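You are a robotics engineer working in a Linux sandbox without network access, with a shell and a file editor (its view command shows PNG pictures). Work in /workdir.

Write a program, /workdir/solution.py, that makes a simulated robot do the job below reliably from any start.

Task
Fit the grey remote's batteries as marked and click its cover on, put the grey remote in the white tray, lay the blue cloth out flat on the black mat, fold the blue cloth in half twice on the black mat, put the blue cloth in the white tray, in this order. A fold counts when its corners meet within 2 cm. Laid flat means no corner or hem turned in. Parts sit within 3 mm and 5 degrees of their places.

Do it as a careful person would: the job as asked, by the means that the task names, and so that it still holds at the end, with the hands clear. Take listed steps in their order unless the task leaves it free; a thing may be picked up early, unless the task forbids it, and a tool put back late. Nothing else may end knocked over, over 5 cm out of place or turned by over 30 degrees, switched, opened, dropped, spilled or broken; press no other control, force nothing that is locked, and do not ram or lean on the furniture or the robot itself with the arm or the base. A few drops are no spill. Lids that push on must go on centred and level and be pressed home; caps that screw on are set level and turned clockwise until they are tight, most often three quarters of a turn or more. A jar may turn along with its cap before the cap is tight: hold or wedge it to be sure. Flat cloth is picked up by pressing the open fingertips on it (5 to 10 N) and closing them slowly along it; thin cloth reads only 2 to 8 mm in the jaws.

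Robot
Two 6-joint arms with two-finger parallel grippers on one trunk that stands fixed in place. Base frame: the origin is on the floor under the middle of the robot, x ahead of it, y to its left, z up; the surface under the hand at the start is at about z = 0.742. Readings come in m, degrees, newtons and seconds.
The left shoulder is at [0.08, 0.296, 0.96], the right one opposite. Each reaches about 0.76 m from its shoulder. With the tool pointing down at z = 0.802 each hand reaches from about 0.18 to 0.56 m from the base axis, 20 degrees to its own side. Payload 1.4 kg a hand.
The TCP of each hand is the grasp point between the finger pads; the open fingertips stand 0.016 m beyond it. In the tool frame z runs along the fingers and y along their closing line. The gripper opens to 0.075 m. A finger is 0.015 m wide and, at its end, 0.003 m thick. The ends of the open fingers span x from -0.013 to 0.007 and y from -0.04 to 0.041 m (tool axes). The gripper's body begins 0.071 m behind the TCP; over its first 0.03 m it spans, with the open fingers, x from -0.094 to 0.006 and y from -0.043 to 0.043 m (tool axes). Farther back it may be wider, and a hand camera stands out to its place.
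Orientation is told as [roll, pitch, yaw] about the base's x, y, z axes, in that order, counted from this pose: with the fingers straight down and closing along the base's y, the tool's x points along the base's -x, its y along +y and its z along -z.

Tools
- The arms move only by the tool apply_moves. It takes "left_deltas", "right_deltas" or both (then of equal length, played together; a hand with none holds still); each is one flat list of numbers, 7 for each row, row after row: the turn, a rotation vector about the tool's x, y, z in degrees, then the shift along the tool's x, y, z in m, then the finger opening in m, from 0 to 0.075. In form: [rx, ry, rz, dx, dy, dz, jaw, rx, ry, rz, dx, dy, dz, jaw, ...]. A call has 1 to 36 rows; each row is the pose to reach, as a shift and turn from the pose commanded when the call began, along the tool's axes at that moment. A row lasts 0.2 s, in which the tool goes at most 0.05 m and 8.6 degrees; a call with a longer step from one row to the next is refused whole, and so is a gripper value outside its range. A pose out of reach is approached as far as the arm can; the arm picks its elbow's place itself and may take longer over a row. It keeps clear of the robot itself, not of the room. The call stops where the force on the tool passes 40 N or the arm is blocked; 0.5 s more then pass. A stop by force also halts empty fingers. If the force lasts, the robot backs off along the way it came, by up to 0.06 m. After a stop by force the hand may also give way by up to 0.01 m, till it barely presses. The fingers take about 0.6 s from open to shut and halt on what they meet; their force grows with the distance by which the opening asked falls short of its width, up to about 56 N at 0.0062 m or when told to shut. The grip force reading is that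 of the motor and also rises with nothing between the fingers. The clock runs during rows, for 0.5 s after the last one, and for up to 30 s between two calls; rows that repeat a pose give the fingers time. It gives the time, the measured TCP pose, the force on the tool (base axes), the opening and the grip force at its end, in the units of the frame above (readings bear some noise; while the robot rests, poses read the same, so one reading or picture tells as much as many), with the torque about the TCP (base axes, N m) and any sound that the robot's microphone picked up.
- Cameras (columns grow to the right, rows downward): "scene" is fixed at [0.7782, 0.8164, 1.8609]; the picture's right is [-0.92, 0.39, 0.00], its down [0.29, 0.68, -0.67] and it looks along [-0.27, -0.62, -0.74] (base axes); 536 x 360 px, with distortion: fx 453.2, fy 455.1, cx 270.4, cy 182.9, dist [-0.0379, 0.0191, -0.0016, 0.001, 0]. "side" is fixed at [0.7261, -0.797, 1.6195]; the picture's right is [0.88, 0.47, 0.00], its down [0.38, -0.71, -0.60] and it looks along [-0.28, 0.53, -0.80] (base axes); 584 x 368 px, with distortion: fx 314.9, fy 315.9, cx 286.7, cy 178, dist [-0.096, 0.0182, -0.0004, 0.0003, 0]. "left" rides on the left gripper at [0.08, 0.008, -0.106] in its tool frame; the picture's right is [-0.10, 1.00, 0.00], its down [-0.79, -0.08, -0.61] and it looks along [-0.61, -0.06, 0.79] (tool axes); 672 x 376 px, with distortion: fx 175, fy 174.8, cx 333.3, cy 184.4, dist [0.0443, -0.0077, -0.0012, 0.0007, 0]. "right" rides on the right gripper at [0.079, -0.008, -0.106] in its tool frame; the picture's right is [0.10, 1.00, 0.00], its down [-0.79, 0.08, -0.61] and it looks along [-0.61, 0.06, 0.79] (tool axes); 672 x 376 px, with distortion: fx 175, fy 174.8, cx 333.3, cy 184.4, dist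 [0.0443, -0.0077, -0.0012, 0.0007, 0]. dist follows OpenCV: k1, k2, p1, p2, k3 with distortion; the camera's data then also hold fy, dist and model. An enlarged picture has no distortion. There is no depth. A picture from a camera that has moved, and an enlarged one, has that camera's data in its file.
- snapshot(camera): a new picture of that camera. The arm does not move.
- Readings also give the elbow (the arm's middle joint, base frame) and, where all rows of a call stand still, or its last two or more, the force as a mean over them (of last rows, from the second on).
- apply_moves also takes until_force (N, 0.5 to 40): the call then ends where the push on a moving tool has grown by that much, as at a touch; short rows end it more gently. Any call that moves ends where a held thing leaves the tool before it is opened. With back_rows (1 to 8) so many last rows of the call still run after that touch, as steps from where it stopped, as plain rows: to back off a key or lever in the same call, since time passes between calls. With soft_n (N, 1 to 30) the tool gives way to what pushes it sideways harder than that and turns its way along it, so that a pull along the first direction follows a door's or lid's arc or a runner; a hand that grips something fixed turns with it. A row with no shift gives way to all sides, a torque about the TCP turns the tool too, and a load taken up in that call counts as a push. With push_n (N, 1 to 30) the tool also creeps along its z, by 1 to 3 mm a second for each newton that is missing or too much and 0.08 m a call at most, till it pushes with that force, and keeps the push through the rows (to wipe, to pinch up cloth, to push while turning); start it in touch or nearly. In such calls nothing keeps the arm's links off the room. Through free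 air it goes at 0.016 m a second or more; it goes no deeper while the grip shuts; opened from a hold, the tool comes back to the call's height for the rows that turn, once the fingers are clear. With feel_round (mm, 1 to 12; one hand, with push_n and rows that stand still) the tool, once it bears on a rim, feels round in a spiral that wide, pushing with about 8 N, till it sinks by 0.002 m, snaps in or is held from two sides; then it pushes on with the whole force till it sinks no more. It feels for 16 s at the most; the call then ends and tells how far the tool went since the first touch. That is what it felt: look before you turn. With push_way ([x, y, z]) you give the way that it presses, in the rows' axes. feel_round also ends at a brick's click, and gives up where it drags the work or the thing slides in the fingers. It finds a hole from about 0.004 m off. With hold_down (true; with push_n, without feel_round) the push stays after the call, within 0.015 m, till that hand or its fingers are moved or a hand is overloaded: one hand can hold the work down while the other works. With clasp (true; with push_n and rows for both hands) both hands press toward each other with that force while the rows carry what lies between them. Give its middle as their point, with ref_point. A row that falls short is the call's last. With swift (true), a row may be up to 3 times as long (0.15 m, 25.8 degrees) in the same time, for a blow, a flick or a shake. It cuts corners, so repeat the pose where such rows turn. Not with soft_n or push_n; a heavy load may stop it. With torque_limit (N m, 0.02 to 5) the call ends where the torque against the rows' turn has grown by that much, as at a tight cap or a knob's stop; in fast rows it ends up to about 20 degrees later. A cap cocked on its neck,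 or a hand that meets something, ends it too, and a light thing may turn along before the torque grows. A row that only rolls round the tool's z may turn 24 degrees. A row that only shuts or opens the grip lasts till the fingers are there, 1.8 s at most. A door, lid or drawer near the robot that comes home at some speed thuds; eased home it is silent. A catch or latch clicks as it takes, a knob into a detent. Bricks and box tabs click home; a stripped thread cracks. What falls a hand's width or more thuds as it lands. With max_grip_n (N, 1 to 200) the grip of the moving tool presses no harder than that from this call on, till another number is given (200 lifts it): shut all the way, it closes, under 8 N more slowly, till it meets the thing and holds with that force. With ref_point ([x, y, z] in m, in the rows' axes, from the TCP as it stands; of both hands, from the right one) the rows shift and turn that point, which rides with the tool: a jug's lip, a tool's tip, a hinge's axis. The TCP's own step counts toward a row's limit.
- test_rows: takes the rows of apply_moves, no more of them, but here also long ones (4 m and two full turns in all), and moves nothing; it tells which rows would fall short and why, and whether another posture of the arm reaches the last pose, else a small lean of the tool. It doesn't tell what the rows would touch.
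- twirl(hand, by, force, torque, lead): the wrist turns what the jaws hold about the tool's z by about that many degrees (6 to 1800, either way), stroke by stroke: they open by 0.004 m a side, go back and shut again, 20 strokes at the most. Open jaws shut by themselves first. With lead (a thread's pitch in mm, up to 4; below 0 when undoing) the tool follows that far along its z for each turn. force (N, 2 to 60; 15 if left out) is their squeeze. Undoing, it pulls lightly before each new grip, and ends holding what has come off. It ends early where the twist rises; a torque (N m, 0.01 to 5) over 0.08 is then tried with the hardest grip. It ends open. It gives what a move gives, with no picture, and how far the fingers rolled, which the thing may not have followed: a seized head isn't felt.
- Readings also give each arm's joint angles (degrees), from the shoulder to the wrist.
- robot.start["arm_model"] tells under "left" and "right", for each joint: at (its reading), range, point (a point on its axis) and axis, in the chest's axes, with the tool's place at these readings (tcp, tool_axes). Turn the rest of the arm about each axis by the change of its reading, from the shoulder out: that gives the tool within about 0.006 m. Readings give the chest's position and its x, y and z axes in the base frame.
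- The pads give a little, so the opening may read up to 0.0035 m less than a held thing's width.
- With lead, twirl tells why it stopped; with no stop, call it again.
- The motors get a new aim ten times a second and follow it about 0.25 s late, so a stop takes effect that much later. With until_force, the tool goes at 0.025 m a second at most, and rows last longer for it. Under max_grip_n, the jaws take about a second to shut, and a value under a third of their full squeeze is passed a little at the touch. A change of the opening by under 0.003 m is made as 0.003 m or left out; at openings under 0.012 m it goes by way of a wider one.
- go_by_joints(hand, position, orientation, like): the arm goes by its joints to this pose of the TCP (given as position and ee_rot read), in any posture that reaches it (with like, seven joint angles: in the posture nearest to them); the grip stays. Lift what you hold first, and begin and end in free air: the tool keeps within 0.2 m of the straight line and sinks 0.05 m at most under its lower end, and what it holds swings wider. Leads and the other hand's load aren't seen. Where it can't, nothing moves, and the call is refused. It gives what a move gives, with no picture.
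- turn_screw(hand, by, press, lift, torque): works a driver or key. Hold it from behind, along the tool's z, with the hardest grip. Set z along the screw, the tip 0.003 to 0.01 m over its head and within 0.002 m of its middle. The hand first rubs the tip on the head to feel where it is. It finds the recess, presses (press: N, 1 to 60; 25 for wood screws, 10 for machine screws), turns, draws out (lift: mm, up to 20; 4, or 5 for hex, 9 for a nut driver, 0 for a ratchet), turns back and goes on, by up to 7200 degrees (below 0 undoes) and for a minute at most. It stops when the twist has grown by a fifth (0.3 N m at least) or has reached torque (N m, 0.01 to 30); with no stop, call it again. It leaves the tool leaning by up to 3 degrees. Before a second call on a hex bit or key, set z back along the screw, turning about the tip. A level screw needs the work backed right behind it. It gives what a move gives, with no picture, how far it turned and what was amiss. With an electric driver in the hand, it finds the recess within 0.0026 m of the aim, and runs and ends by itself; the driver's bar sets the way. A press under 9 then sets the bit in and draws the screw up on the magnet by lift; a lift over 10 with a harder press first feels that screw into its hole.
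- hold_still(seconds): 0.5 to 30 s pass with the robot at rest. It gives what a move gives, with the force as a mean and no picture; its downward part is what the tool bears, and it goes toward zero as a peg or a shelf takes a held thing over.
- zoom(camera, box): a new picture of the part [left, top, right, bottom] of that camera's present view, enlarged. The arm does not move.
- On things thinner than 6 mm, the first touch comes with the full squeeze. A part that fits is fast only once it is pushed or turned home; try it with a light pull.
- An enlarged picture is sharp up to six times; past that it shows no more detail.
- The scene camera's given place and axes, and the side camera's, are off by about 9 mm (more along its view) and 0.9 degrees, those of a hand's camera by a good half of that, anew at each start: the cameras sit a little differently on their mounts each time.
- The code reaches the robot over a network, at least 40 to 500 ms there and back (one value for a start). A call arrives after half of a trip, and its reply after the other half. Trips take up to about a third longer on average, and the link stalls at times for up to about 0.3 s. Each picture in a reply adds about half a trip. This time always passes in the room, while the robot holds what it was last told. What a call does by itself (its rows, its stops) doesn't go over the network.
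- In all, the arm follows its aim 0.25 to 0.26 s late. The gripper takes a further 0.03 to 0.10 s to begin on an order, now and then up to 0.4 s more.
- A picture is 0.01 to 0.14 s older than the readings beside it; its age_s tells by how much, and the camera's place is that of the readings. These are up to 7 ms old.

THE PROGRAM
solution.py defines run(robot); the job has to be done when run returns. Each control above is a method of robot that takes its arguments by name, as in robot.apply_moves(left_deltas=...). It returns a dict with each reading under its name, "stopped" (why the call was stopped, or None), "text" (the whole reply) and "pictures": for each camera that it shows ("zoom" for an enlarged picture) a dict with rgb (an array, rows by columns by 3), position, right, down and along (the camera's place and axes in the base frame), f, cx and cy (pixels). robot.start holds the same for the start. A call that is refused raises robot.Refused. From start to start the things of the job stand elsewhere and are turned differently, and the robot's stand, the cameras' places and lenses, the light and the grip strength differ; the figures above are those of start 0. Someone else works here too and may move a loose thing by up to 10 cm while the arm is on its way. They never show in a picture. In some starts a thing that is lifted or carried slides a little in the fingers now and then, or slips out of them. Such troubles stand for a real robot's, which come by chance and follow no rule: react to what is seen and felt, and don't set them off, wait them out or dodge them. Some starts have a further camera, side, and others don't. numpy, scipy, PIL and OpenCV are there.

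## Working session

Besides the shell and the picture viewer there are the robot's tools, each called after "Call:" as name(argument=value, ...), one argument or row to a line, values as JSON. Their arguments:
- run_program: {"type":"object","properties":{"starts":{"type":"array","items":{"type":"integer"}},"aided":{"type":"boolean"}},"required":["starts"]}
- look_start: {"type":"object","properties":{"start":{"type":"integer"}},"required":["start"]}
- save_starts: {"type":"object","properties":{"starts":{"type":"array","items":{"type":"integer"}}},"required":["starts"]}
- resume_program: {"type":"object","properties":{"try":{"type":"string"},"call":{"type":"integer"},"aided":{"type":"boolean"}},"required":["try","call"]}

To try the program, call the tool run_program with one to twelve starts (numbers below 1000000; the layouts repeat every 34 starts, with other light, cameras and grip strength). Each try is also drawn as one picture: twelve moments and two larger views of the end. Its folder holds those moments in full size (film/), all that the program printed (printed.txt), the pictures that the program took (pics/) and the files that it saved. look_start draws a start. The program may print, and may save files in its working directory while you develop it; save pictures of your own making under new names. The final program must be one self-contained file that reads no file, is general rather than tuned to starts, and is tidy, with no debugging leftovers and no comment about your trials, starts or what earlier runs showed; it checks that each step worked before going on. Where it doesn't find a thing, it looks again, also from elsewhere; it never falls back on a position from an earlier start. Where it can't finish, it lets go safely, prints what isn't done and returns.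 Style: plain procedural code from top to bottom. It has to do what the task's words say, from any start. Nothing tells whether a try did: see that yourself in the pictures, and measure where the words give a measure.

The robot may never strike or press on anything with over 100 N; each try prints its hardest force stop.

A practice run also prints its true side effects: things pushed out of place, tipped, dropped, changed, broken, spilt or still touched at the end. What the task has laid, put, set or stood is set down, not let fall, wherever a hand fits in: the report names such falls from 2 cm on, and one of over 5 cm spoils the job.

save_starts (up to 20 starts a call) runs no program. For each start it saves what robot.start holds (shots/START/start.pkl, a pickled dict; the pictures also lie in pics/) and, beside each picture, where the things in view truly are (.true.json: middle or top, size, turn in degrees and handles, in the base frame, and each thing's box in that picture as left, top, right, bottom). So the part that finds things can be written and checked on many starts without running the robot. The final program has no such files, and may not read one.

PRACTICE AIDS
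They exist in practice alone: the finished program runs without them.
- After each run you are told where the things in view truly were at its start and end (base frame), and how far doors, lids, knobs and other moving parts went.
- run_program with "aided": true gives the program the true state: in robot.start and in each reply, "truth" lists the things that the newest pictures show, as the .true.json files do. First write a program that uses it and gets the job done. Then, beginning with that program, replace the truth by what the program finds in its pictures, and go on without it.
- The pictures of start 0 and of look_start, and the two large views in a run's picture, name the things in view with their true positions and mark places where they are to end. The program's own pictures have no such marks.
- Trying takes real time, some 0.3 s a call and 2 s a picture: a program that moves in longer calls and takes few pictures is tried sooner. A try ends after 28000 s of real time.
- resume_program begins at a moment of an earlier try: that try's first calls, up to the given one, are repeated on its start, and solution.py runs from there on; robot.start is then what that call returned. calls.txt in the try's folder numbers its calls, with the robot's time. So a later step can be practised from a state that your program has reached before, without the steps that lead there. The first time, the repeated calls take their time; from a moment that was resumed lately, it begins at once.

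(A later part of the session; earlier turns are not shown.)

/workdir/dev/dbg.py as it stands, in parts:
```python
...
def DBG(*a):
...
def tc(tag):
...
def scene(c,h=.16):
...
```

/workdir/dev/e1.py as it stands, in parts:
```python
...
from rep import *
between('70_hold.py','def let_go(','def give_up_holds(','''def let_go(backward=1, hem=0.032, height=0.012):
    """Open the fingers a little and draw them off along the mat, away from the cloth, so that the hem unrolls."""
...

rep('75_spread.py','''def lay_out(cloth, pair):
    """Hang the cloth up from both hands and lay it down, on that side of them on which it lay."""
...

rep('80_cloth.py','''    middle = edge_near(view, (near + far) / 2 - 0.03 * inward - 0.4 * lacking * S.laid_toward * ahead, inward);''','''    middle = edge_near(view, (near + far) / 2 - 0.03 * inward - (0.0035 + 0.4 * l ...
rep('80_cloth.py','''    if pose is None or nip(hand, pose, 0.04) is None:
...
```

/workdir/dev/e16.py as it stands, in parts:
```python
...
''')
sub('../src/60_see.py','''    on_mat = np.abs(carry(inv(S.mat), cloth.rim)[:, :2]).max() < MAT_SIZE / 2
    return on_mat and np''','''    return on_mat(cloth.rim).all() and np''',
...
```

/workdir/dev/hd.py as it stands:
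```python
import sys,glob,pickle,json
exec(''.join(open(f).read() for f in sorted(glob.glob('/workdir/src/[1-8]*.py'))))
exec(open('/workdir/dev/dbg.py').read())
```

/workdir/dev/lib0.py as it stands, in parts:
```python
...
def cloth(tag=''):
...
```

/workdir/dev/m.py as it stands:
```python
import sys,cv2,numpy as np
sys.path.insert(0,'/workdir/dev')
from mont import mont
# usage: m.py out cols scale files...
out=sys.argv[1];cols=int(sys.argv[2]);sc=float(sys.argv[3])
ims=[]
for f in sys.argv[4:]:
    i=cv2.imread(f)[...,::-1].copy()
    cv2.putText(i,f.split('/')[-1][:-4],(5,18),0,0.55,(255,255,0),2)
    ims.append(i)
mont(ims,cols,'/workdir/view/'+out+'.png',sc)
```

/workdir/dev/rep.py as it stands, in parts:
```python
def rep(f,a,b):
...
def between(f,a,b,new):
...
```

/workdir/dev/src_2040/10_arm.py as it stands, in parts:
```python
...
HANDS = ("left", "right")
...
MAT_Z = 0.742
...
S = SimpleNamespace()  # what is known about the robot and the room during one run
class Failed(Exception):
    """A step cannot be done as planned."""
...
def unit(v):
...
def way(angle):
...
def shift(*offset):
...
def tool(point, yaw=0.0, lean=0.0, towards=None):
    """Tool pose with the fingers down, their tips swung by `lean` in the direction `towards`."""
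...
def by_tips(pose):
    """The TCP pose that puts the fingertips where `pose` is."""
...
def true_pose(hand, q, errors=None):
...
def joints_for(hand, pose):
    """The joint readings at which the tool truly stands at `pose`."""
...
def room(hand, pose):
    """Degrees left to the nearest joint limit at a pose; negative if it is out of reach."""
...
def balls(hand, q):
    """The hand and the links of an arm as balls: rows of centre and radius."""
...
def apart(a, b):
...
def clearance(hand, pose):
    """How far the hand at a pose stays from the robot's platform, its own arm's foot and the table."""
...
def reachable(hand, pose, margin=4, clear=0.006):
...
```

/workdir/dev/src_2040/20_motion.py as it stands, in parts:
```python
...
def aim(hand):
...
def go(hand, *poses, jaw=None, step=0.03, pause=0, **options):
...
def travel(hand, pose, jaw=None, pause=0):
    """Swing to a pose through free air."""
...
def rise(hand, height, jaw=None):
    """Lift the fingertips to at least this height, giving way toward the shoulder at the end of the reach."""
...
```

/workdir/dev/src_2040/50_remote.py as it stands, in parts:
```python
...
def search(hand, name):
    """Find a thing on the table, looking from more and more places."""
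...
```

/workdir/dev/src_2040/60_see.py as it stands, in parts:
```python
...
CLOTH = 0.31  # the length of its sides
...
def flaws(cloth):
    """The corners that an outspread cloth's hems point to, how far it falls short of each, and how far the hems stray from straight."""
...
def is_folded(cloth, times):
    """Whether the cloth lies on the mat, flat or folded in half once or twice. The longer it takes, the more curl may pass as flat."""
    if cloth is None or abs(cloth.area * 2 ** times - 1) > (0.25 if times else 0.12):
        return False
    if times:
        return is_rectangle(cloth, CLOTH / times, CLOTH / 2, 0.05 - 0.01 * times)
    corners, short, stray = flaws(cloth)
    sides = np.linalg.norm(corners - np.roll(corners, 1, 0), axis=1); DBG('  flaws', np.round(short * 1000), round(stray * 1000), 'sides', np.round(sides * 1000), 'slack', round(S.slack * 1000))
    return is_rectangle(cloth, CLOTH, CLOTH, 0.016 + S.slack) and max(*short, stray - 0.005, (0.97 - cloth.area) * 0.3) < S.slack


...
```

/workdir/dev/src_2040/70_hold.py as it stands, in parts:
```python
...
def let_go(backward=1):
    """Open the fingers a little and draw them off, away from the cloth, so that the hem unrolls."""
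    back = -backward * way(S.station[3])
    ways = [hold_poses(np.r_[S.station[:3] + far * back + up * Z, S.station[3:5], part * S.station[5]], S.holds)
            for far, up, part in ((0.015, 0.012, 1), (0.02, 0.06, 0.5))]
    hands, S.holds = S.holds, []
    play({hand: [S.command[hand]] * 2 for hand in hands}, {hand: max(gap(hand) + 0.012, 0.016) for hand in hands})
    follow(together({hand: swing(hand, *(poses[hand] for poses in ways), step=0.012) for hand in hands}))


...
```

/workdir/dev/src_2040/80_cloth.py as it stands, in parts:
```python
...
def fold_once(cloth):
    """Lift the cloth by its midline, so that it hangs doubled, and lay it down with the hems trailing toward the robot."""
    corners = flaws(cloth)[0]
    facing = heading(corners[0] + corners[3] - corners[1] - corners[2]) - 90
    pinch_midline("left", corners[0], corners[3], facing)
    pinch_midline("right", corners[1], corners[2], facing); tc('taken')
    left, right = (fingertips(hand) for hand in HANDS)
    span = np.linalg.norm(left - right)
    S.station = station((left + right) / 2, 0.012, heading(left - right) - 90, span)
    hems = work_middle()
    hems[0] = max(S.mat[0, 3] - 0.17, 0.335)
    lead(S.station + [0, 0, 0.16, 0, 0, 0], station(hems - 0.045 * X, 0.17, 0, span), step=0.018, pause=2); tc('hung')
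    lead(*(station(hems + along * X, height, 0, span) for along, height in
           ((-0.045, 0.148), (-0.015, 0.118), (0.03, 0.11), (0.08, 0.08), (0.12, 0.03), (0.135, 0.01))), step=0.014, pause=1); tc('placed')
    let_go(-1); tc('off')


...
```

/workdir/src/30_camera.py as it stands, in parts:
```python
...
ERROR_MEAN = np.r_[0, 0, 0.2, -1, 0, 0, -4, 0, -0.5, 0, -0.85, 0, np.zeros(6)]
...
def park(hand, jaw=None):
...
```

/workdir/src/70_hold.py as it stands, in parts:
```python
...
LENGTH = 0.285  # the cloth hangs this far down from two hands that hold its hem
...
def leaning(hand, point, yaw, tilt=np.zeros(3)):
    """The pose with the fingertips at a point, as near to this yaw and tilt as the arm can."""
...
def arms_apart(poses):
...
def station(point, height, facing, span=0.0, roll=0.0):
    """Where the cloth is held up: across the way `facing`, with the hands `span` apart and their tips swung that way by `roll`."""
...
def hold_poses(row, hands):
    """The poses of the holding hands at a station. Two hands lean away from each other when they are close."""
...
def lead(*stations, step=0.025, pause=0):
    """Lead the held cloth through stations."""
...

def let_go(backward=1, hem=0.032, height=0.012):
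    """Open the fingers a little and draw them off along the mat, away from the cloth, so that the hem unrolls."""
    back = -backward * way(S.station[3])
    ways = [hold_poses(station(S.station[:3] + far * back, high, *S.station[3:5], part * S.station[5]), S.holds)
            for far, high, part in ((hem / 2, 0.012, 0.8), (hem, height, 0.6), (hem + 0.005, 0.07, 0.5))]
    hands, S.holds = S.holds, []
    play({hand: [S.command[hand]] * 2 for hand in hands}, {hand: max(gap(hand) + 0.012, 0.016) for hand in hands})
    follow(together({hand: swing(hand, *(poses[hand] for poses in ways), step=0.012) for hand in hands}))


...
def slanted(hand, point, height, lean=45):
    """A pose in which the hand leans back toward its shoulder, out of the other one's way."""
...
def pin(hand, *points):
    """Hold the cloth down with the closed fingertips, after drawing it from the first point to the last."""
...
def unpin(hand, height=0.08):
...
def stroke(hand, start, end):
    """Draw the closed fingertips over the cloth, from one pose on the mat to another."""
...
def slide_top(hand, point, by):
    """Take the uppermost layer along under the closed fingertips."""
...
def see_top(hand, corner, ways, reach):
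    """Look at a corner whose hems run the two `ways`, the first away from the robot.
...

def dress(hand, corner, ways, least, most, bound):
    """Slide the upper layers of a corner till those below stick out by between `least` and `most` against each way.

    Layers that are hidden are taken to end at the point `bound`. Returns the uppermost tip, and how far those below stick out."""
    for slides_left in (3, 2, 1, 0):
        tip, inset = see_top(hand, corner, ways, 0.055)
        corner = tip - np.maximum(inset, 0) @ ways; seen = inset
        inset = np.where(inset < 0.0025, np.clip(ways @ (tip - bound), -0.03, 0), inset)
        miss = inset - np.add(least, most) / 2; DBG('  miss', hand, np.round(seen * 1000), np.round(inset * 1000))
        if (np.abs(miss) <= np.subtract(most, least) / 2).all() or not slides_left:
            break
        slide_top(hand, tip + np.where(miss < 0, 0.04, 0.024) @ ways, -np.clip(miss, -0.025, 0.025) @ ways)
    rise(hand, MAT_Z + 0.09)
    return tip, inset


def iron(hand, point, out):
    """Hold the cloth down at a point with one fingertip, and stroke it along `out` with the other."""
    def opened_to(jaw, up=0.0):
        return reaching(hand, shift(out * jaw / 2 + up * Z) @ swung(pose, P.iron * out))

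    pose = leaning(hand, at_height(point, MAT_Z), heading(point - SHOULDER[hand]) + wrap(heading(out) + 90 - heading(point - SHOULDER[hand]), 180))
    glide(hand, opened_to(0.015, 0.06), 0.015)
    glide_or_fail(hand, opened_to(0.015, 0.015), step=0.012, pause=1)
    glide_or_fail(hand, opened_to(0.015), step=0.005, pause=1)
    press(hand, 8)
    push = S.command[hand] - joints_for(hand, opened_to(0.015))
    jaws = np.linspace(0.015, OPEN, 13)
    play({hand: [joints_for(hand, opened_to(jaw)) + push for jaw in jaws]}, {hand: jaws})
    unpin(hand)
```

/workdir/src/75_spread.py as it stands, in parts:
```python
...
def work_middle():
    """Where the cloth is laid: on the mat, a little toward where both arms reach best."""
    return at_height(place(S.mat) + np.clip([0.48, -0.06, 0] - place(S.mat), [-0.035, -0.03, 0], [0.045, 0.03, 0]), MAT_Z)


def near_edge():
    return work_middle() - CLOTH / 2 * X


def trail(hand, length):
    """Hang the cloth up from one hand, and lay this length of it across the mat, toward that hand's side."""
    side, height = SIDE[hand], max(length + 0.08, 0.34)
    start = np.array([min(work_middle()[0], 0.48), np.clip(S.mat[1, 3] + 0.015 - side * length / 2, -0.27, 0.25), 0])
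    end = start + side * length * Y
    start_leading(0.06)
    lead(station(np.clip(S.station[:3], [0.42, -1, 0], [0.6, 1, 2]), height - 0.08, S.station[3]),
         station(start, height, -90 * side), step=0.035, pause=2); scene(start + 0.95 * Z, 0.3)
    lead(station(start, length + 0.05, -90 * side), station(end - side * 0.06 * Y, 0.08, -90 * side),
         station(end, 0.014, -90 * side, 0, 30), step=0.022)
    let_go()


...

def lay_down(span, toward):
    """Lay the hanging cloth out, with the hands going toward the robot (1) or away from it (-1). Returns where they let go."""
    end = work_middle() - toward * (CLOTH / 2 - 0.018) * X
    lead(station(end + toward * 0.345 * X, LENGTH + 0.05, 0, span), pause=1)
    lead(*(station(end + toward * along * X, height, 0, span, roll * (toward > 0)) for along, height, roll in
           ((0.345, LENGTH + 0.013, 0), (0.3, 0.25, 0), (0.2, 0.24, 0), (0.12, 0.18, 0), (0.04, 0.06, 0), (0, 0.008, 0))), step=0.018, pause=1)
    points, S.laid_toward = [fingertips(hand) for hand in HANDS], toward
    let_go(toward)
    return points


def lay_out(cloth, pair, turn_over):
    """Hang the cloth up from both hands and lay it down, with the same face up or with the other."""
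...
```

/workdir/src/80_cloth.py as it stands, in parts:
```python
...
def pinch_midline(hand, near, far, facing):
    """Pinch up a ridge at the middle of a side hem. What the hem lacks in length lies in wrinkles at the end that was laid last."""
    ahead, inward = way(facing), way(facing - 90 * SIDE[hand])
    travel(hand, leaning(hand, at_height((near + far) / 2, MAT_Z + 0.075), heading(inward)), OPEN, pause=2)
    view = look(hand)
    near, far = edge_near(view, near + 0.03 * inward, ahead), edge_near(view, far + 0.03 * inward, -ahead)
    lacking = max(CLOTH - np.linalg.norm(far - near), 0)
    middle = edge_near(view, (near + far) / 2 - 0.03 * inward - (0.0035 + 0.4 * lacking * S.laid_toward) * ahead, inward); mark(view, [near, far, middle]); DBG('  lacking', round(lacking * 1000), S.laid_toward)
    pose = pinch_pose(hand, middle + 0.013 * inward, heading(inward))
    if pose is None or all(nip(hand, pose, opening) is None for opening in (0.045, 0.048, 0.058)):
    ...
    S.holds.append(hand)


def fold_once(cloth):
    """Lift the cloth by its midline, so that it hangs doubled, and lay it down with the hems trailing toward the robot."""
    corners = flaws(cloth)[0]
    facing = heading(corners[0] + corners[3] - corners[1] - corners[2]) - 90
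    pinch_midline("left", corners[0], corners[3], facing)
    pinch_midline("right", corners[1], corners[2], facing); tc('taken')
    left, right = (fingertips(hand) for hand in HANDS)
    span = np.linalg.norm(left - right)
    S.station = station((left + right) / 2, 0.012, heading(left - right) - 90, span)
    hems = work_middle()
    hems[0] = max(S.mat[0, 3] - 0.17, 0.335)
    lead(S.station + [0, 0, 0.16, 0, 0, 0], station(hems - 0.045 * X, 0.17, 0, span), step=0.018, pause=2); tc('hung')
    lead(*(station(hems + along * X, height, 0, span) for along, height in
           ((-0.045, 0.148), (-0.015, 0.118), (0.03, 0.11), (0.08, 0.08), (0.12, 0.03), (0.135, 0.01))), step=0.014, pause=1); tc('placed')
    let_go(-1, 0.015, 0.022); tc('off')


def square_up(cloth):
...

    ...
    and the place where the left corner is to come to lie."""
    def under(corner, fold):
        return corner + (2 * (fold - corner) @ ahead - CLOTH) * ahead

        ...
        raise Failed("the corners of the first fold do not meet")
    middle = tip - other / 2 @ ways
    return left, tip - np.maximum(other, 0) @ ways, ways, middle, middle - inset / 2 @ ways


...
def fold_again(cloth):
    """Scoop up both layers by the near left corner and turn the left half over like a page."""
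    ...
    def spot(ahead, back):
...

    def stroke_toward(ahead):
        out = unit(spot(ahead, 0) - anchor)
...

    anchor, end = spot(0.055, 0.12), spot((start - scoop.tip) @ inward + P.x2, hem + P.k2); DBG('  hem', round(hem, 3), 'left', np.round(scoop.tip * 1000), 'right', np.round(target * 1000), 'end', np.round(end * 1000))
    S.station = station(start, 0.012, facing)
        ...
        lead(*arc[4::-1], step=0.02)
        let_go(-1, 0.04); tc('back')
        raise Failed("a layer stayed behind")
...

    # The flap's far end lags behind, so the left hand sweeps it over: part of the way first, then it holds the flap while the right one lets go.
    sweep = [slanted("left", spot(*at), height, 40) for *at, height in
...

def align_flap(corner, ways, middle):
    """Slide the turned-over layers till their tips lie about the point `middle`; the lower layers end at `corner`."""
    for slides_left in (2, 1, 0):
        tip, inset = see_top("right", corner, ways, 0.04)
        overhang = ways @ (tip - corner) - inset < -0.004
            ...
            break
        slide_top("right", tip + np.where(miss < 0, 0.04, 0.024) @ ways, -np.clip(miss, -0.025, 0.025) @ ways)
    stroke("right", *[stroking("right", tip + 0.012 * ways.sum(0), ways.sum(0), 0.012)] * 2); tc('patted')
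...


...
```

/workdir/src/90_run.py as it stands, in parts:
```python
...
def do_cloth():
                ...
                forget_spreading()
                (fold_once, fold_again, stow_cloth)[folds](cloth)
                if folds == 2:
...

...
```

```bash
cd /workdir; cat > dev/t32.py <<'E'
exec(open('/workdir/dev/hd.py').read())
S.errors={h:ERROR_MEAN.copy() for h in HANDS}
for tx,ty in((.33,-.2),(.33,-.11),(.35,-.3),(.365,-.25),(.33,-.28),(.365,-.15)):
    target=np.array([tx,ty,MAT_Z]);spot=lambda a,b:target+a*X+b*Y
    sweep=[slanted("left",spot(*at),height,40) for *at,height in np.linspace((0.075,0.12,0.017),(0.15,0,0.017),9)]
    print(tx,ty,'reach',[int(reachable('left',p,1.5,.01)) for p in sweep])
    for pa,pb in((.015,.035),(.02,.05),(.03,.03)):
      for lean in (45,):
        r=slanted('right',spot(pa,pb),0,lean)
        print('   pin',pa,pb,lean,reachable('right',r,1.5,.012),round(arms_apart({'left':slanted('left',spot(.055,.12),0),'right':r})*1000),[round(arms_apart({'left':p,'right':r})*1000) for p in sweep])
      for roll in (35,):
        r=hold_poses(station(spot(pa,pb),0,90,0,roll),['right'])['right']
        print('   hold',pa,pb,roll,reachable('right',r,1.5,.012),round(arms_apart({'left':slanted('left',spot(.055,.12),0),'right':r})*1000),[round(arms_apart({'left':p,'right':r})*1000) for p in sweep])
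E
OMP_NUM_THREADS=1 python3 dev/t32.py
```

```text
Traceback (most recent call last):
  File "/workdir/dev/t32.py", line 6, in <module>
    print(tx,ty,'reach',[int(reachable('left',p,1.5,.01)) for p in sweep])
                             ~~~~~~~~~^^^^^^^^^^^^^^^^^^
  File "<string>", line 247, in reachable
AttributeError: 'types.SimpleNamespace' object has no attribute 'wary'
```

```bash
cd /workdir; sed -i '2i S.wary=0' dev/t32.py; OMP_NUM_THREADS=1 python3 dev/t32.py; grep -h "passed its limit" -A0 runs/13[67]_start*/log.txt | grep STOP | cut -c1-330; ls runs/137_start78/film | head -3; ls runs/137_start78/pics | head -12; python3 dev/m.py out 2 1.4 runs/137_start78/pics/000_scene.png runs/137_start78/pics/000_left.png
```

```text
0.33 -0.2 reach [1, 1, 1, 1, 1, 1, 1, 1, 1]
   pin 0.015 0.035 45 True 26 [40, 40, 34, 31, 28, 27, 30, 35, 34]
   hold 0.015 0.035 35 True 39 [37, 23, 6, -9, -19, -26, -25, -32, -32]
   pin 0.02 0.05 45 True 11 [28, 26, 22, 19, 16, 17, 23, 21, 22]
   hold 0.02 0.05 35 True 24 [25, 12, -5, -20, -26, -39, -23, -29, -19]
   pin 0.03 0.03 45 True 23 [32, 29, 28, 23, 21, 17, 17, 22, 26]
   hold 0.03 0.03 35 True 40 [42, 29, 17, 0, -16, -24, -37, -27, -30]
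0.33 -0.11 reach [1, 1, 1, 1, 1, 1, 1, 1, 1]
   pin 0.015 0.035 45 True 30 [46, 39, 32, 29, 25, 25, 26, 22, 21]
   hold 0.015 0.035 35 True 37 [35, 21, 5, -9, -17, -27, -24, -34, -29]
   pin 0.02 0.05 45 True 15 [33, 26, 20, 16, 13, 15, 12, 8, 10]
   hold 0.02 0.05 35 True 23 [23, 10, -6, -20, -29, -37, -20, -24, -19]
   pin 0.03 0.03 45 True 26 [37, 35, 29, 22, 18, 14, 15, 17, 13]
   hold 0.03 0.03 35 True 38 [41, 27, 15, -2, -17, -24, -38, -24, -27]
0.35 -0.3 reach [1, 1, 1, 1, 1, 1, 0, 0, 0]
   pin 0.015 0.035 45 True 19 [31, 31, 29, 25, 25, 21, 20, 21, 15]
   hold 0.015 0.035 35 True 40 [38, 24, 7, -9, -18, -22, -17, -20, -21]
   pin 0.02 0.05 45 True 4 [20, 22, 16, 15, 12, 9, 9, 12, 7]
   hold 0.02 0.05 35 True 25 [27, 13, -4, -19, -25, -22, -27, -31, -28]
   pin 0.03 0.03 45 True 18 [24, 21, 22, 17, 16, 14, 10, 10, 8]
   hold 0.03 0.03 35 True 41 [42, 31, 18, 1, -11, -22, -25, -19, -13]
0.365 -0.25 reach [1, 1, 1, 1, 1, 1, 1, 1, 0]
   pin 0.015 0.035 45 True 21 [35, 35, 29, 26, 24, 22, 20, 21, 24]
   hold 0.015 0.035 35 True 39 [37, 23, 6, -9, -20, -24, -29, -31, -28]
   pin 0.02 0.05 45 True 6 [24, 22, 17, 15, 12, 12, 12, 14, 17]
   hold 0.02 0.05 35 True 24 [26, 12, -5, -20, -25, -39, -36, -29, -22]
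   pin 0.03 0.03 45 True 19 [27, 24, 25, 18, 16, 12, 9, 8, 10]
   hold 0.03 0.03 35 True 40 [42, 30, 17, 0, -16, -25, -26, -33, -39]
0.33 -0.28 reach [1, 1, 1, 1, 1, 1, 1, 1, 0]
   pin 0.015 0.035 45 True 21 [33, 33, 31, 28, 27, 25, 24, 24, 27]
   hold 0.015 0.035 35 True 40 [38, 24, 7, -9, -20, -22, -28, -30, -29]
   pin 0.02 0.05 45 True 6 [22, 24, 19, 17, 15, 15, 15, 17, 21]
   hold 0.02 0.05 35 True 25 [27, 14, -3, -19, -24, -36, -37, -31, -25]
   pin 0.03 0.03 45 True 20 [26, 22, 24, 20, 17, 16, 13, 12, 13]
   hold 0.03 0.03 35 True 41 [42, 31, 18, 1, -15, -25, -24, -31, -36]
0.365 -0.15 reach [1, 1, 1, 1, 1, 1, 1, 1, 1]
   pin 0.015 0.035 45 True 26 [42, 37, 31, 27, 22, 22, 26, 26, 25]
   hold 0.015 0.035 35 True 37 [36, 21, 5, -10, -18, -27, -24, -34, -29]
   pin 0.02 0.05 45 True 11 [30, 23, 19, 13, 10, 13, 15, 12, 14]
   hold 0.02 0.05 35 True 23 [24, 10, -6, -20, -29, -37, -20, -24, -19]
   pin 0.03 0.03 45 True 23 [34, 31, 26, 20, 15, 11, 13, 19, 17]
   hold 0.03 0.03 35 True 38 [41, 28, 15, -2, -17, -23, -38, -25, -27]
[  341| 458]    STOP stopped in row 1 (left hand): the force on the tool passed its limit at 40 N (the readings are from after the stop); the commanded pose is now the measured one [([0.6844, 0.3153, 0.8942], [10.2, 0.6, 1.2], [0.01, 0.06, 0.0], [-1.4, 64.9, 0.0, 30.4, 45.9, 89.8, -0.7], array([-2., 61., 35., 45., 90., -1.])), (
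[  535| 816]    STOP stopped in row 12 (right hand): the force on the tool passed its limit at 44 N (the readings are from after the stop); the commanded pose is now the measured one [([0.4016, -0.0885, 0.8232], [-1.1, 2.0, 0.9], [0.0, -0.02, -0.04], [50.7, 40.3, 0.0, 91.3, 12.9, 97.7, 5.4], array([51., 35., 97.,  7., 99.,  8.])
[   33|  43]    STOP stopped in row 2 (left hand): the force on the tool passed its limit at 40 N (the readings are from after the stop); the commanded pose is now the measured one [([0.6797, 0.3124, 0.8866], [5.9, 0.1, -1.9], [0.02, 0.07, -0.02], [-1.1, 64.9, 0.0, 31.4, 46.4, 89.8, -0.9], array([-1., 65., 29., 44., 90., -1.])),
00_0s.png
01_72s.png
02_178s.png
000_left.json
000_left.png
000_right.json
000_right.png
000_scene.json
000_scene.png
000_side.json
000_side.png
004_zoom.json
004_zoom.png
005_zoom.json
005_zoom.png
```

View /workdir/view/out.png

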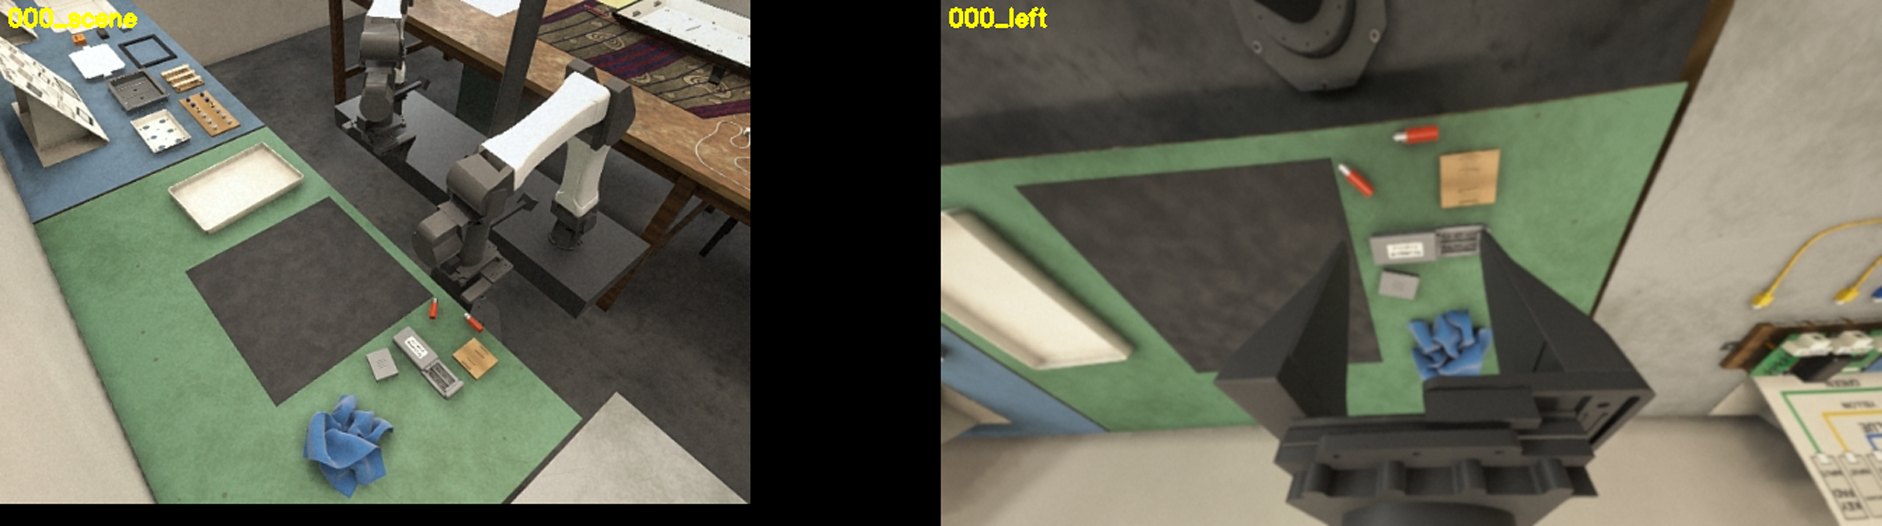

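```bash
cd /workdir; grep -c MEET runs/137_start*/log.txt | cut -d: -f2 | tr '\n' ' '; grep -h -B1 -A1 MEET runs/137_start7[2-5]/log.txt | cut -c1-70 | head -20; cat > dev/t33.py <<'E'
exec(open('/workdir/dev/hd.py').read())
S.errors={h:ERROR_MEAN.copy() for h in HANDS};S.wary=0
T=((.33,-.2),(.33,-.11),(.35,-.3),(.365,-.25))
SW={}
for t in T:
    target=np.array([*t,MAT_Z]);spot=lambda a,b:target+a*X+b*Y
    SW[t]=[p for p in [slanted('left',spot(.055,.12),0)]+[slanted("left",spot(*at),height,40) for *at,height in np.linspace((0.075,0.12,0.017),(0.15,0,0.017),5)] if reachable('left',p,1.5,.01)]
res=[]
for yaw in(0,20,40,60,90):
  for th in (20,45,70,90):
    for lean in (35,45,55):
        o=[]
        for t in T:
            r=leaning('right',np.array([*t,MAT_Z])+.02*X+.035*Y,yaw,lean*way(th))
            o.append(round(min(arms_apart({'left':p,'right':r}) for p in SW[t])*1000) if reachable('right',r,2,.015) else -99)
        res.append((min(o),yaw,th,lean,o))
for r in sorted(res)[::-1][:14]: print(r)
E
OMP_NUM_THREADS=1 python3 dev/t33.py; sed -n 225,250p src/10_arm.py
```

```text
0 0 0 0 0 1 0 0 0 0 0 0 (-3, 90, 70, 35, [4, -3, 17, 4])
(-5, 40, 45, 35, [2, -5, 15, 5])
(-5, 20, 20, 35, [2, -5, 10, -3])
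(-6, 60, 45, 35, [2, -6, 14, 5])
(-6, 40, 20, 35, [-1, -6, 1, -1])
(-6, 20, 45, 35, [3, -6, 13, 6])
(-16, 90, 90, 35, [-7, -16, 1, -3])
(-16, 60, 70, 35, [-9, -16, 3, 0])
(-17, 40, 70, 35, [-13, -17, 9, 3])
(-26, 60, 90, 35, [-26, -25, -5, -10])
(-99, 90, 90, 55, [-99, -99, -99, -99])
(-99, 90, 90, 45, [-99, -99, -99, -99])
(-99, 90, 70, 55, [-99, -99, -99, -99])
(-99, 90, 70, 45, [-99, -99, -99, -99])
    body = np.vstack([np.insert(box_corners((-0.078, -0.015), (-0.027, 0.027), (-0.081, -0.125)), 3, 0.021, 1),
                      np.insert(box_corners((-0.052, 0), (-0.024, 0.024), [-0.032]), 3, 0.014, 1),
                      [(0.09, 0, -0.125, 0.02), (0.05, 0, -0.135, 0.014), (-0.044, 0, -0.166, 0.045)]])
    joints = np.vstack([points[0] - 0.08 * Z, points[1:5]])
    links = np.vstack([np.linspace(a, b, count) for a, b, count in zip(joints, joints[1:], (3, 7, 7, 2))])
    return np.column_stack([carry(pose, body[:, :3]), body[:, 3]]), np.insert(links, 3, 0.04, 1)


def apart(a, b):
    return (np.linalg.norm(a[:, None, :3] - b[:, :3], axis=2) - a[:, 3:] - b[:, 3]).min()


def clearance(hand, pose):
    """How far the hand at a pose stays from the robot's platform, its own arm's foot and the table."""
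    q, gaps = joints_for(hand, pose), []
    for body, links in (balls(hand, q), balls(hand, q + S.errors[hand][:6])):
        platform = np.linalg.norm(body[:, :3] - np.clip(body[:, :3], *PLATFORM), axis=1) - body[:, 3]
        gaps += [platform.min(), apart(body, links[:10]), (body[:, 2] - body[:, 3]).min() - MAT_Z]
    return min(gaps)


def reachable(hand, pose, margin=4, clear=0.006):
    return bool(room(hand, pose) > margin and clearance(hand, pose) > clear + S.wary)
```

```bash
cd /workdir; sed -i 's/for yaw in(0,20,40,60,90)/for yaw in(-60,-30,0,20,40,60,90)/; s/for th in (20,45,70,90)/for th in (0,20,40,60)/; s/for lean in (35,45,55)/for lean in (45,52,60)/; s/reachable(.right.,r,2,.015)/reachable("right",r,2,.008)/' dev/t33.py; OMP_NUM_THREADS=1 python3 dev/t33.py
```

```text
(24, -30, 0, 45, [29, 24, 37, 25])
(22, 90, 60, 45, [28, 22, 31, 27])
(16, 40, 40, 45, [23, 16, 29, 25])
(15, 60, 40, 45, [23, 15, 32, 21])
(15, 20, 40, 45, [23, 15, 29, 24])
(15, 0, 20, 45, [23, 15, 29, 22])
(14, 40, 20, 45, [17, 14, 19, 18])
(13, 20, 20, 45, [21, 13, 22, 18])
(8, 40, 60, 45, [12, 8, 30, 22])
(6, 60, 60, 45, [14, 6, 26, 18])
(3, 0, 0, 45, [12, 3, 14, 8])
(-3, 20, 0, 45, [-2, -3, 0, -1])
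(-99, 90, 60, 60, [-99, -99, -99, -99])
(-99, 90, 60, 52, [-99, -99, -99, -99])
```

```bash
cd /workdir; cat > dev/t34.py <<'E'
import re,glob,numpy as np
o=[]
for f in sorted(glob.glob('/workdir/runs/13[67]_start*/log.txt')):
    L=open(f).read().split('\n')
    for a,b in zip(L,L[1:]):
        m=re.search(r'top (None|\[.*?\]) true (\[.*\])',a);n=re.search(r'miss (\w+) \[(.*?)\]',b)
        if m and n:
            t=np.array(eval(m[2]))
            if len(t)!=2: continue
            seen=np.array(n[2].split(),float)
            tip=np.array(m[1][1:-1].split(),float) if m[1]!='None' else np.zeros(2)
            t=t[np.argsort(t[:,2])]
            o.append('%s%s %d,%d|%d,%d z%d/%d%s'%(f[14:17][-1]+f.split('start')[1][:2],n[1][0],*seen,*(t[1]-t[0])[:2],t[1,2],t[0,2],'N' if m[1]=='None' else ''))
for k in range(0,len(o),5): print(''.join('%-31s'%s for s in o[k:k+5]))
E
python3 dev/t34.py
```

```text
672l 2,0|-13,38 z1/1           672l 3,1|13,-39 z3/1           672l 2,1|-12,44 z1/1           672l 3,1|12,-44 z2/1           672r 3,3|1,-20 z8/1            
674l 2,1|-9,-2 z2/1            674l 2,7|-7,5 z5/1             674r 1,2|-8,0 z3/1             675l 2,1|-2,2 z3/3             675l 2,3|2,4 z5/3              
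675l 2,1|0,4 z5/3              675l 2,12|-1,13 z5/3           675r 3,3|-5,-3 z9/1            676l 2,8|-2,7 z16/1            676r 6,1|3,-5 z21/1            
677l 1,6|4,-5 z4/3             677r 1,2|-3,-3 z11/8           678l -1,2|7,29 z4/1            678l 0,4|7,13 z8/1             678l -3,3|7,11 z7/1            
678l 0,4|7,11 z7/1             678r 1,1|44,-26 z9/1           678r 2,2|24,-21 z8/1           679l 1,8|4,-11 z2/1            679r 2,2|-7,-5 z15/9           
680l -1,3|19,6 z11/1           680l 0,2|18,8 z10/1            680l 0,2|20,4 z8/3             680l 4,11|16,-25 z14/2         680r 2,14|7,14 z3/1            
680r 2,2|13,4 z3/1             681l 2,4|-4,4 z5/1             681l 2,6|-4,6 z5/1             681r 1,2|10,9 z9/7             682l 0,8|-3,8 z1/1             
682r 2,2|-4,-1 z6/1            683l 3,0|18,8 z10/9            683l 1,1|18,-3 z9/5            683l 2,1|16,-6 z10/3           683l 1,4|12,-6 z10/5           
683r 1,2|-2,1 z3/2             772l 4,1|-25,15 z13/9          772l 21,0|-20,2 z15/9          772l 5,10|-2,-10 z11/9         772r 1,19|5,-20 z3/1           
772r 3,3|1,2 z3/1              773l 3,2|-5,0 z13/1            773l 2,2|-11,7 z10/1           773l 1,2|-13,9 z8/1            773l 2,1|-13,14 z8/1           
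773r 1,2|-2,0 z2/1             774l 2,4|-5,5 z6/1             774l 2,9|-4,7 z8/1             774r 1,1|1,4 z18/1             775l 3,6|-3,4 z13/1            
775r 1,2|-5,-5 z15/1           776l 1,9|-4,9 z1/1             776r 1,2|-17,-24 z8/1          777l 3,1|16,-21 z10/1          777l 10,2|12,-13 z16/1         
777l 2,2|-1,2 z17/1            777l 4,8|1,9 z16/1             777r 1,17|-6,18 z4/1           777r 3,3|1,-3 z5/1             778l 22,5|16,7 z15/1           
778l 0,11|-9,15 z17/1          778r 1,2|7,5 z3/3              779l 3,14|-1,13 z16/5          779l 3,7|-2,7 z16/4            779r 2,1|-7,-2 z7/1            
780l 2,1|14,0 z11/10           780l 2,1|11,-3 z10/7           780l 2,1|14,-4 z12/8           780l 1,1|15,-7 z12/7           780r 2,5|-3,3 z9/4             
781l 3,2|-12,-9 z20/12         781l 3,1|-17,-6 z19/11         781l 3,-1|-24,-1 z13/4         781l 1,1|-32,9 z14/12          781r 2,2|-3,2 z9/7             
783l 1,1|9,-3 z1/1             783l 2,7|6,-6 z1/1             783r 3,2|-3,-1 z5/1            
```

```bash
cd /workdir; cp -r src dev/src_2150; cat > dev/e2.py <<'E'
import sys; sys.path.insert(0,'dev')
from rep import *
rep('70_hold.py','def let_go(backward=1, hem=0.032, height=0.012):','def let_go(backward=1, hem=0.016, height=0.021):')
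rep('70_hold.py','((hem / 2, 0.012, 0.8), (hem, height, 0.6), (hem + 0.005, 0.07, 0.5))','((hem / 2, (height + 0.009) / 2, 0.9), (hem, height, 0.7), (hem + 0.005, 0.07, 0.5))')
rep('70_hold.py','draw them off along the mat, away','draw them off, away')
between('70_hold.py','def dress(','def iron(','''def slide_tip(hand, tip, ways, by):
    """Shift the uppermost tip of a corner by so much along its two hems."""
    slide_top(hand, tip + np.where(by > 0, 0.04, 0.024) @ ways, np.clip(by, -0.025, 0.025) @ ways)


def dress(hand, corner, ways, least, most):
    """Slide the upper layer of a corner till the lower one shows, and sticks out by between `least` and `most` against each way.

    Returns the upper tip, and how far the lower one sticks out."""
    for slides_left in (4, 3, 2, 1, 0):
        tip, inset = see_top(hand, corner, ways, 0.055)
        corner, shows = tip - np.maximum(inset, 0) @ ways, inset > 0.0035; seen = inset
        inset = np.where(shows, inset, -0.001 if shows.any() else -0.005); DBG('  miss', hand, np.round(seen * 1000), np.round(inset * 1000))
        if ((least < inset) & (inset < most)).all() or not slides_left:
            break
        slide_tip(hand, tip, ways, np.add(least, most) / 2 - inset)
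    rise(hand, MAT_Z + 0.09)
    if not shows.any() or np.linalg.norm(inset) > 0.017:
        raise Failed("the corners of the first fold do not meet")
    return tip, inset


''')

rep('75_spread.py','[0.045, 0.03, 0]), MAT_Z)','[0.04, 0.03, 0]), MAT_Z)')
between('75_spread.py','def near_edge(','def trail(','')
between('75_spread.py','def lay_down(','    points, S.laid_toward','''def lay_down(span, toward):
    """Lay the hanging cloth out and draw it taut, going toward the robot (1) or away from it (-1). Returns where the hands let go."""
    def at(along, height):
        return station(work_middle() + toward * (along - CLOTH / 2 + 0.018) * X, height, 0, span)

    starts = (along for along in np.arange(0.335, 0.23, -0.015)
              if all(room(hand, pose) > 2 for hand, pose in hold_poses(at(along, LENGTH + 0.05), HANDS).items()))
    start = next(starts, 0.23)
    lead(at(start, LENGTH + 0.05), pause=1)
    lead(*(at(min(along, start), height) for along, height in
           ((start, LENGTH + 0.013), (0.298, 0.25), (0.23, 0.237), (0.145, 0.165), (0.075, 0.06), (0.035, 0.018), (0, 0.01))), step=0.018, pause=1)
''')
rep('60_see.py','(0.97 - cloth.area) * 0.3)','(1 - cloth.area) * 0.33)')

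rep('80_cloth.py','(0.0035 + 0.4 * lacking','(0.0055 + 0.4 * lacking')
rep('80_cloth.py','''    hems = work_middle()
    hems[0] = max(S.mat[0, 3] - 0.17, 0.335)
''','''    hems = np.array([max(S.mat[0, 3] - 0.183, 0.335), np.clip(-0.05, S.mat[1, 3] - 0.03, S.mat[1, 3] + 0.038), 0])
''')
rep('80_cloth.py','let_go(-1, 0.015, 0.022); tc','let_go(-1); tc')
between('80_cloth.py','''    def under(corner, fold):''','''    middle = tip - other / 2 @ ways''','''    corners = flaws(cloth)[0]
    across = unit(corners[1] - corners[0])
    ahead = np.cross(Z, across)
    ways = np.array([ahead, across])
    park("right")
    tip, inset = dress("left", corners[0], ways, (-0.003, 0.0045), (0.009, 0.012))
    left = tip - np.maximum(inset, 0) @ ways
    park("left")
    ways = np.array([ahead, -across])
    tip, other = dress("right", corners[1], ways, (-0.003, -0.003), (0.01, 0.01))
''')
rep('80_cloth.py','let_go(-1, 0.04); tc','let_go(-1, 0.04, 0.013); tc')
between('80_cloth.py','''    def stroke_toward(ahead):''','''    anchor, end = spot(''','''    def sweep_far_end(jaw):
        poses = (slanted("left", spot(*at), height, 42) for *at, height in
                 ((0.06, 0.16, 0.1), (0.06, 0.16, 0.04), *np.linspace((0.075, 0.12, 0.018), (0.15, 0, 0.018), 9)))
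        poses = list(takewhile(lambda pose: reachable("left", pose, 1.5, 0.008) and arms_apart({"left": pose, "right": aim("right")}) > 0.01, poses)); DBG('  sweep', len(poses))
        if len(poses) < 3:
            raise Failed("the left hand cannot get at the flap")
        travel("left", poses[0], jaw)
        go("left", *poses[1:], step=0.015); tc('swept'); scene(spot(.07, .07), .12)

''')
between('80_cloth.py','''    # The flap's far end lags behind''','''def align_flap(''','''    # The flap's far end lags behind, so the left hand sweeps it over: part of the way while the right one holds
    # the corner, and all the way while that one pins it down. In between it holds the flap for the right one to let go.
    sweep_far_end(0.04)
    pin("left", spot(0.055, 0.1), anchor); tc('pinned')
    let_go(1, hem + 0.008, 0.013); tc('off')
    out = unit(spot(0.03, 0) - anchor)
    stroke("right", *(hold_poses(station(point, -0.002, facing, 0, 35), ["right"])["right"]
                      for point in (anchor + 0.062 * out, spot(0.03, 0) + 0.02 * out))); tc('stroked')
    unpin("left", 0.05)
    travel("left", slanted("left", spot(0.06, 0.24), 0.14, 30))
    pin("right", spot(0.02, 0.04)); tc('pinned2')
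    sweep_far_end(0.03)
    rise("left", MAT_Z + 0.06)
    travel("left", slanted("left", spot(0.1, 0.2), 0.14, 30))
    park("left")
    unpin("right", 0.05); tc('swept2')
    align_flap(right, ways, middle)


''')
rep('80_cloth.py','''    for slides_left in (2, 1, 0):
        tip, inset = see_top("right", corner, ways, 0.04)''','''    for slides_left in (3, 2, 1, 0):
        tip, inset = see_top("right", corner, ways, 0.042)''')
rep('80_cloth.py','''        slide_top("right", tip + np.where(miss < 0, 0.04, 0.024) @ ways, -np.clip(miss, -0.025, 0.025) @ ways)''','''        slide_tip("right", tip, ways, -miss)''')
E
python3 dev/e2.py; cat > dev/p.py <<'E'
P=SimpleNamespace(d2=.035,o2=.04,k2=-.001,x2=.002,n=22,iron=3,T=1080,depth=.024)
E
dev/b.sh src/[1-9]*.py dev/dbg.py dev/p.py dev/full.py; python3 dev/names.py 1; sed -n 40,135p src/80_cloth.py | cut -c1-200; grep -n "def lay_down" -A16 src/75_spread.py
```

```text
unused ['bench', 'old_state', 'on_plane', 'rest', 'sys', 'tcloth']
def square_up(cloth):
    """Bring the corners of the once folded cloth together, the lower left one sticking out a little so that a finger gets hold of it.

    Returns both corners, the ways of the hems from the right one, the middle between the layers' tips there,
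    and the place where the left corner is to come to lie."""
    corners = flaws(cloth)[0]
    across = unit(corners[1] - corners[0])
    ahead = np.cross(Z, across)
    ways = np.array([ahead, across])
    park("right")
    tip, inset = dress("left", corners[0], ways, (-0.003, 0.0045), (0.009, 0.012))
    left = tip - np.maximum(inset, 0) @ ways
    park("left")
    ways = np.array([ahead, -across])
    tip, other = dress("right", corners[1], ways, (-0.003, -0.003), (0.01, 0.01))
    middle = tip - other / 2 @ ways
    return left, tip - np.maximum(other, 0) @ ways, ways, middle, middle - inset / 2 @ ways


def left_behind(point, half):
    """Whether a layer still lies about a point from which the right hand has lifted the cloth."""
    steps = np.linspace(-half, half, 11)
    grid = point + box_corners(steps, steps, [0])
    views = [look_closely(name, square(point, 0.05)) for name in (*S.fixed, "right")]; mark(views[-1], [point])
    maps = blue_maps(views, grid); DBG('  behind', np.round((maps > BLUE).mean(1), 2), np.round(np.isfinite(maps).mean(1), 2)); tc('lifted')
    return (~(maps < BLUE).any(0) & (maps > BLUE).any(0)).mean() > 0.3


def fold_again(cloth):
    """Scoop up both layers by the near left corner and turn the left half over like a page."""
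    left, right, ways, middle, target = square_up(cloth)
    inward, across = ways[0], -ways[1]
    scoop = scoop_at(SimpleNamespace(tip=left, inward=unit(inward + across)), heading(inward), P.d2, P.o2, 2)
    hem = take("right", cloth, scoop, 0.025); tc('taken')
    start, facing = fingertips("right"), heading(-across)

    def spot(ahead, back):
        return target + ahead * inward - back * across

    def sweep_far_end(jaw):
        poses = (slanted("left", spot(*at), height, 42) for *at, height in
                 ((0.06, 0.16, 0.1), (0.06, 0.16, 0.04), *np.linspace((0.075, 0.12, 0.018), (0.15, 0, 0.018), 9)))
        poses = list(takewhile(lambda pose: reachable("left", pose, 1.5, 0.008) and arms_apart({"left": pose, "right": aim("right")}) > 0.01, poses)); DBG('  sweep', len(poses))
        if len(poses) < 3:
            raise Failed("the left hand cannot get at the flap")
        travel("left", poses[0], jaw)
        go("left", *poses[1:], step=0.015); tc('swept'); scene(spot(.07, .07), .12)

    anchor, end = spot(0.055, 0.12), spot((start - scoop.tip) @ inward + P.x2, hem + P.k2); DBG('  hem', round(hem, 3), 'left', np.round(scoop.tip * 1000), 'right', np.round(target * 1000), 'end', np.
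    S.station = station(start, 0.012, facing)
    arc = [station(start + (end - start) * (1 - np.cos(np.radians(angle))) / 2, 0.014 + 0.1 * np.sin(np.radians(angle)), facing, 0,
                   np.interp(angle, (0, 80, 130, 180), (0, 80, 80, 52))) for angle in np.linspace(0, 180, 15)]
    lead(*arc[1:6], step=0.02, pause=1)
    if left_behind(scoop.tip + 0.025 * scoop.behind, 0.015):
        lead(*arc[4::-1], step=0.02)
        let_go(-1, 0.04, 0.013); tc('back')
        raise Failed("a layer stayed behind")
    lead(*arc[6:], step=0.02, pause=1); tc('placed'); scene(spot(.07, .07), .12)

    # The flap's far end lags behind, so the left hand sweeps it over: part of the way while the right one holds
    # the corner, and all the way while that one pins it down. In between it holds the flap for the right one to let go.
    sweep_far_end(0.04)
    pin("left", spot(0.055, 0.1), anchor); tc('pinned')
    let_go(1, hem + 0.008, 0.013); tc('off')
    out = unit(spot(0.03, 0) - anchor)
    stroke("right", *(hold_poses(station(point, -0.002, facing, 0, 35), ["right"])["right"]
                      for point in (anchor + 0.062 * out, spot(0.03, 0) + 0.02 * out))); tc('stroked')
    unpin("left", 0.05)
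    travel("left", slanted("left", spot(0.06, 0.24), 0.14, 30))
    pin("right", spot(0.02, 0.04)); tc('pinned2')
    sweep_far_end(0.03)
    rise("left", MAT_Z + 0.06)
    travel("left", slanted("left", spot(0.1, 0.2), 0.14, 30))
    park("left")
    unpin("right", 0.05); tc('swept2')
    align_flap(right, ways, middle)


def align_flap(corner, ways, middle):
    """Slide the turned-over layers till their tips lie about the point `middle`; the lower layers end at `corner`."""
    for slides_left in (3, 2, 1, 0):
        tip, inset = see_top("right", corner, ways, 0.042)
        overhang = ways @ (tip - corner) - inset < -0.004
        miss = ways @ (tip - middle) - np.where(overhang, np.maximum(inset, 0) / 2, 0); DBG('  miss', np.round(inset * 1000), overhang, np.round(miss * 1000))
        if np.linalg.norm(miss) < 0.007 or not slides_left:
            break
        slide_tip("right", tip, ways, -miss)
    stroke("right", *[stroking("right", tip + 0.012 * ways.sum(0), ways.sum(0), 0.012)] * 2); tc('patted')
    rise("right", MAT_Z + 0.09)


def astride(points, tip, inward, depth):
    """The point at a depth behind a corner's tip about which the open fingers come down on either side of the cloth."""
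    across = np.cross(Z, inward)
    lane = (points[np.abs((points - tip) @ inward - depth) < 0.008] - tip) @ across
    if not len(lane):
118:def lay_down(span, toward):
119-    """Lay the hanging cloth out and draw it taut, going toward the robot (1) or away from it (-1). Returns where the hands let go."""
120-    def at(along, height):
121-        return station(work_middle() + toward * (along - CLOTH / 2 + 0.018) * X, height, 0, span)
122-
123-    starts = (along for along in np.arange(0.335, 0.23, -0.015)
124-              if all(room(hand, pose) > 2 for hand, pose in hold_poses(at(along, LENGTH + 0.05), HANDS).items()))
125-    start = next(starts, 0.23)
126-    lead(at(start, LENGTH + 0.05), pause=1)
127-    lead(*(at(min(along, start), height) for along, height in
128-           ((start, LENGTH + 0.013), (0.298, 0.25), (0.23, 0.237), (0.145, 0.165), (0.075, 0.06), (0.035, 0.018), (0, 0.01))), step=0.018, pause=1)
129-    points, S.laid_toward = [fingertips(hand) for hand in HANDS], toward
130-    let_go(toward)
131-    return points
132-
133-
134-def lay_out(cloth, pair, turn_over):
```

```bash
cd /workdir; cat > dev/t35.py <<'E'
exec(open('/workdir/dev/hd.py').read());exec(open('/workdir/dev/p.py').read())
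import inspect
S.errors={h:ERROR_MEAN.copy() for h in HANDS};S.wary=0;S.unsure=set();S.reading={'t':0}
LOG=[]
def DBG(*a):
    if 'sweep' in a[0]: LOG.append(a[1])
tc=scene=lambda *a:None
W_={}
def play(commands,jaws=None,**o):
    n=max(len(r) for r in commands.values());who=[f.function+str(f.lineno) for f in inspect.stack() if f.function in('fold_again','lay_down','fold_once')][:1]
    for k in range(0,n):
        for h,r in commands.items(): S.command[h]=r[min(k,len(r)-1)];S.link[h]=S.command[h].copy()
        ps={h:true_pose(h,S.link[h]) for h in HANDS}
        a=apart(*(np.vstack(balls(h,S.link[h])) for h in HANDS));c=min(clearance(h,ps[h]) for h in commands)
        if a<W_.get('a',(9,))[0]: W_['a']=(round(a,3),who)
        if c<W_.get('c',(9,))[0]: W_['c']=(round(c,3),who)
    for h in commands: S.link[h]=S.goal[h].copy()
    return True
gap=lambda h:.003
left_behind=lambda *a:False
align_flap=lambda *a:None
def put(h,p): S.goal[h]=joints_for(h,p);S.link[h]=S.goal[h].copy();S.command[h]=S.goal[h].copy()
S.goal,S.link,S.command={},{},{}
for mx,my in((.386,-.08),(.436,.02),(.536,-.18),(.536,-.03),(.486,-.19),(.386,-.18)):
    S.mat=shift(mx,my,MAT_Z);W_.clear();LOG.clear()
    hems=np.array([max(mx-.183,.335)-.006,np.clip(-.05,my-.03,my+.038),MAT_Z]);L,R=hems+.158*Y,hems-.158*Y
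    square_up=lambda c:(L,R,np.array([X,Y]),R+[.003,.003,0],R)
    def take(h,c,s,l):
        put(h,by_tips(tool(L+[.025,-.031,.012],0)));S.holds=[h];return .036
    put('left',tool([0.27,0.42,1.0],10,10))
    try: fold_again(None)
    except Failed as e: print('FAIL',e)
    print(mx,my,LOG,W_);W_.clear()
    for tw in(1,-1):
      for span in (.27,.14):
        S.holds=list(HANDS);S.station=station(work_middle(),.335,0,span)
        for h,p in hold_poses(S.station,HANDS).items(): put(h,p)
        try: lay_down(span,tw)
        except Failed as e: print('FAIL lay',tw,span,e)
    print('    lay',W_)
E
OMP_NUM_THREADS=1 timeout 500 python3 dev/t35.py
```

```text
0.386 -0.08 [5, 11] {'a': (np.float64(0.004), ['fold_again2493']), 'c': (np.float64(-0.039), ['fold_again2490'])}
    lay {'a': (np.float64(0.062), ['lay_down2312']), 'c': (np.float64(0.021), ['lay_down2309'])}
Traceback (most recent call last):
  File "/workdir/dev/t35.py", line 31, in <module>
    try: fold_again(None)
         ~~~~~~~~~~^^^^^^
  File "<string>", line 2480, in fold_again
  File "<string>", line 2012, in lead
ValueError: cannot convert float NaN to integer
```

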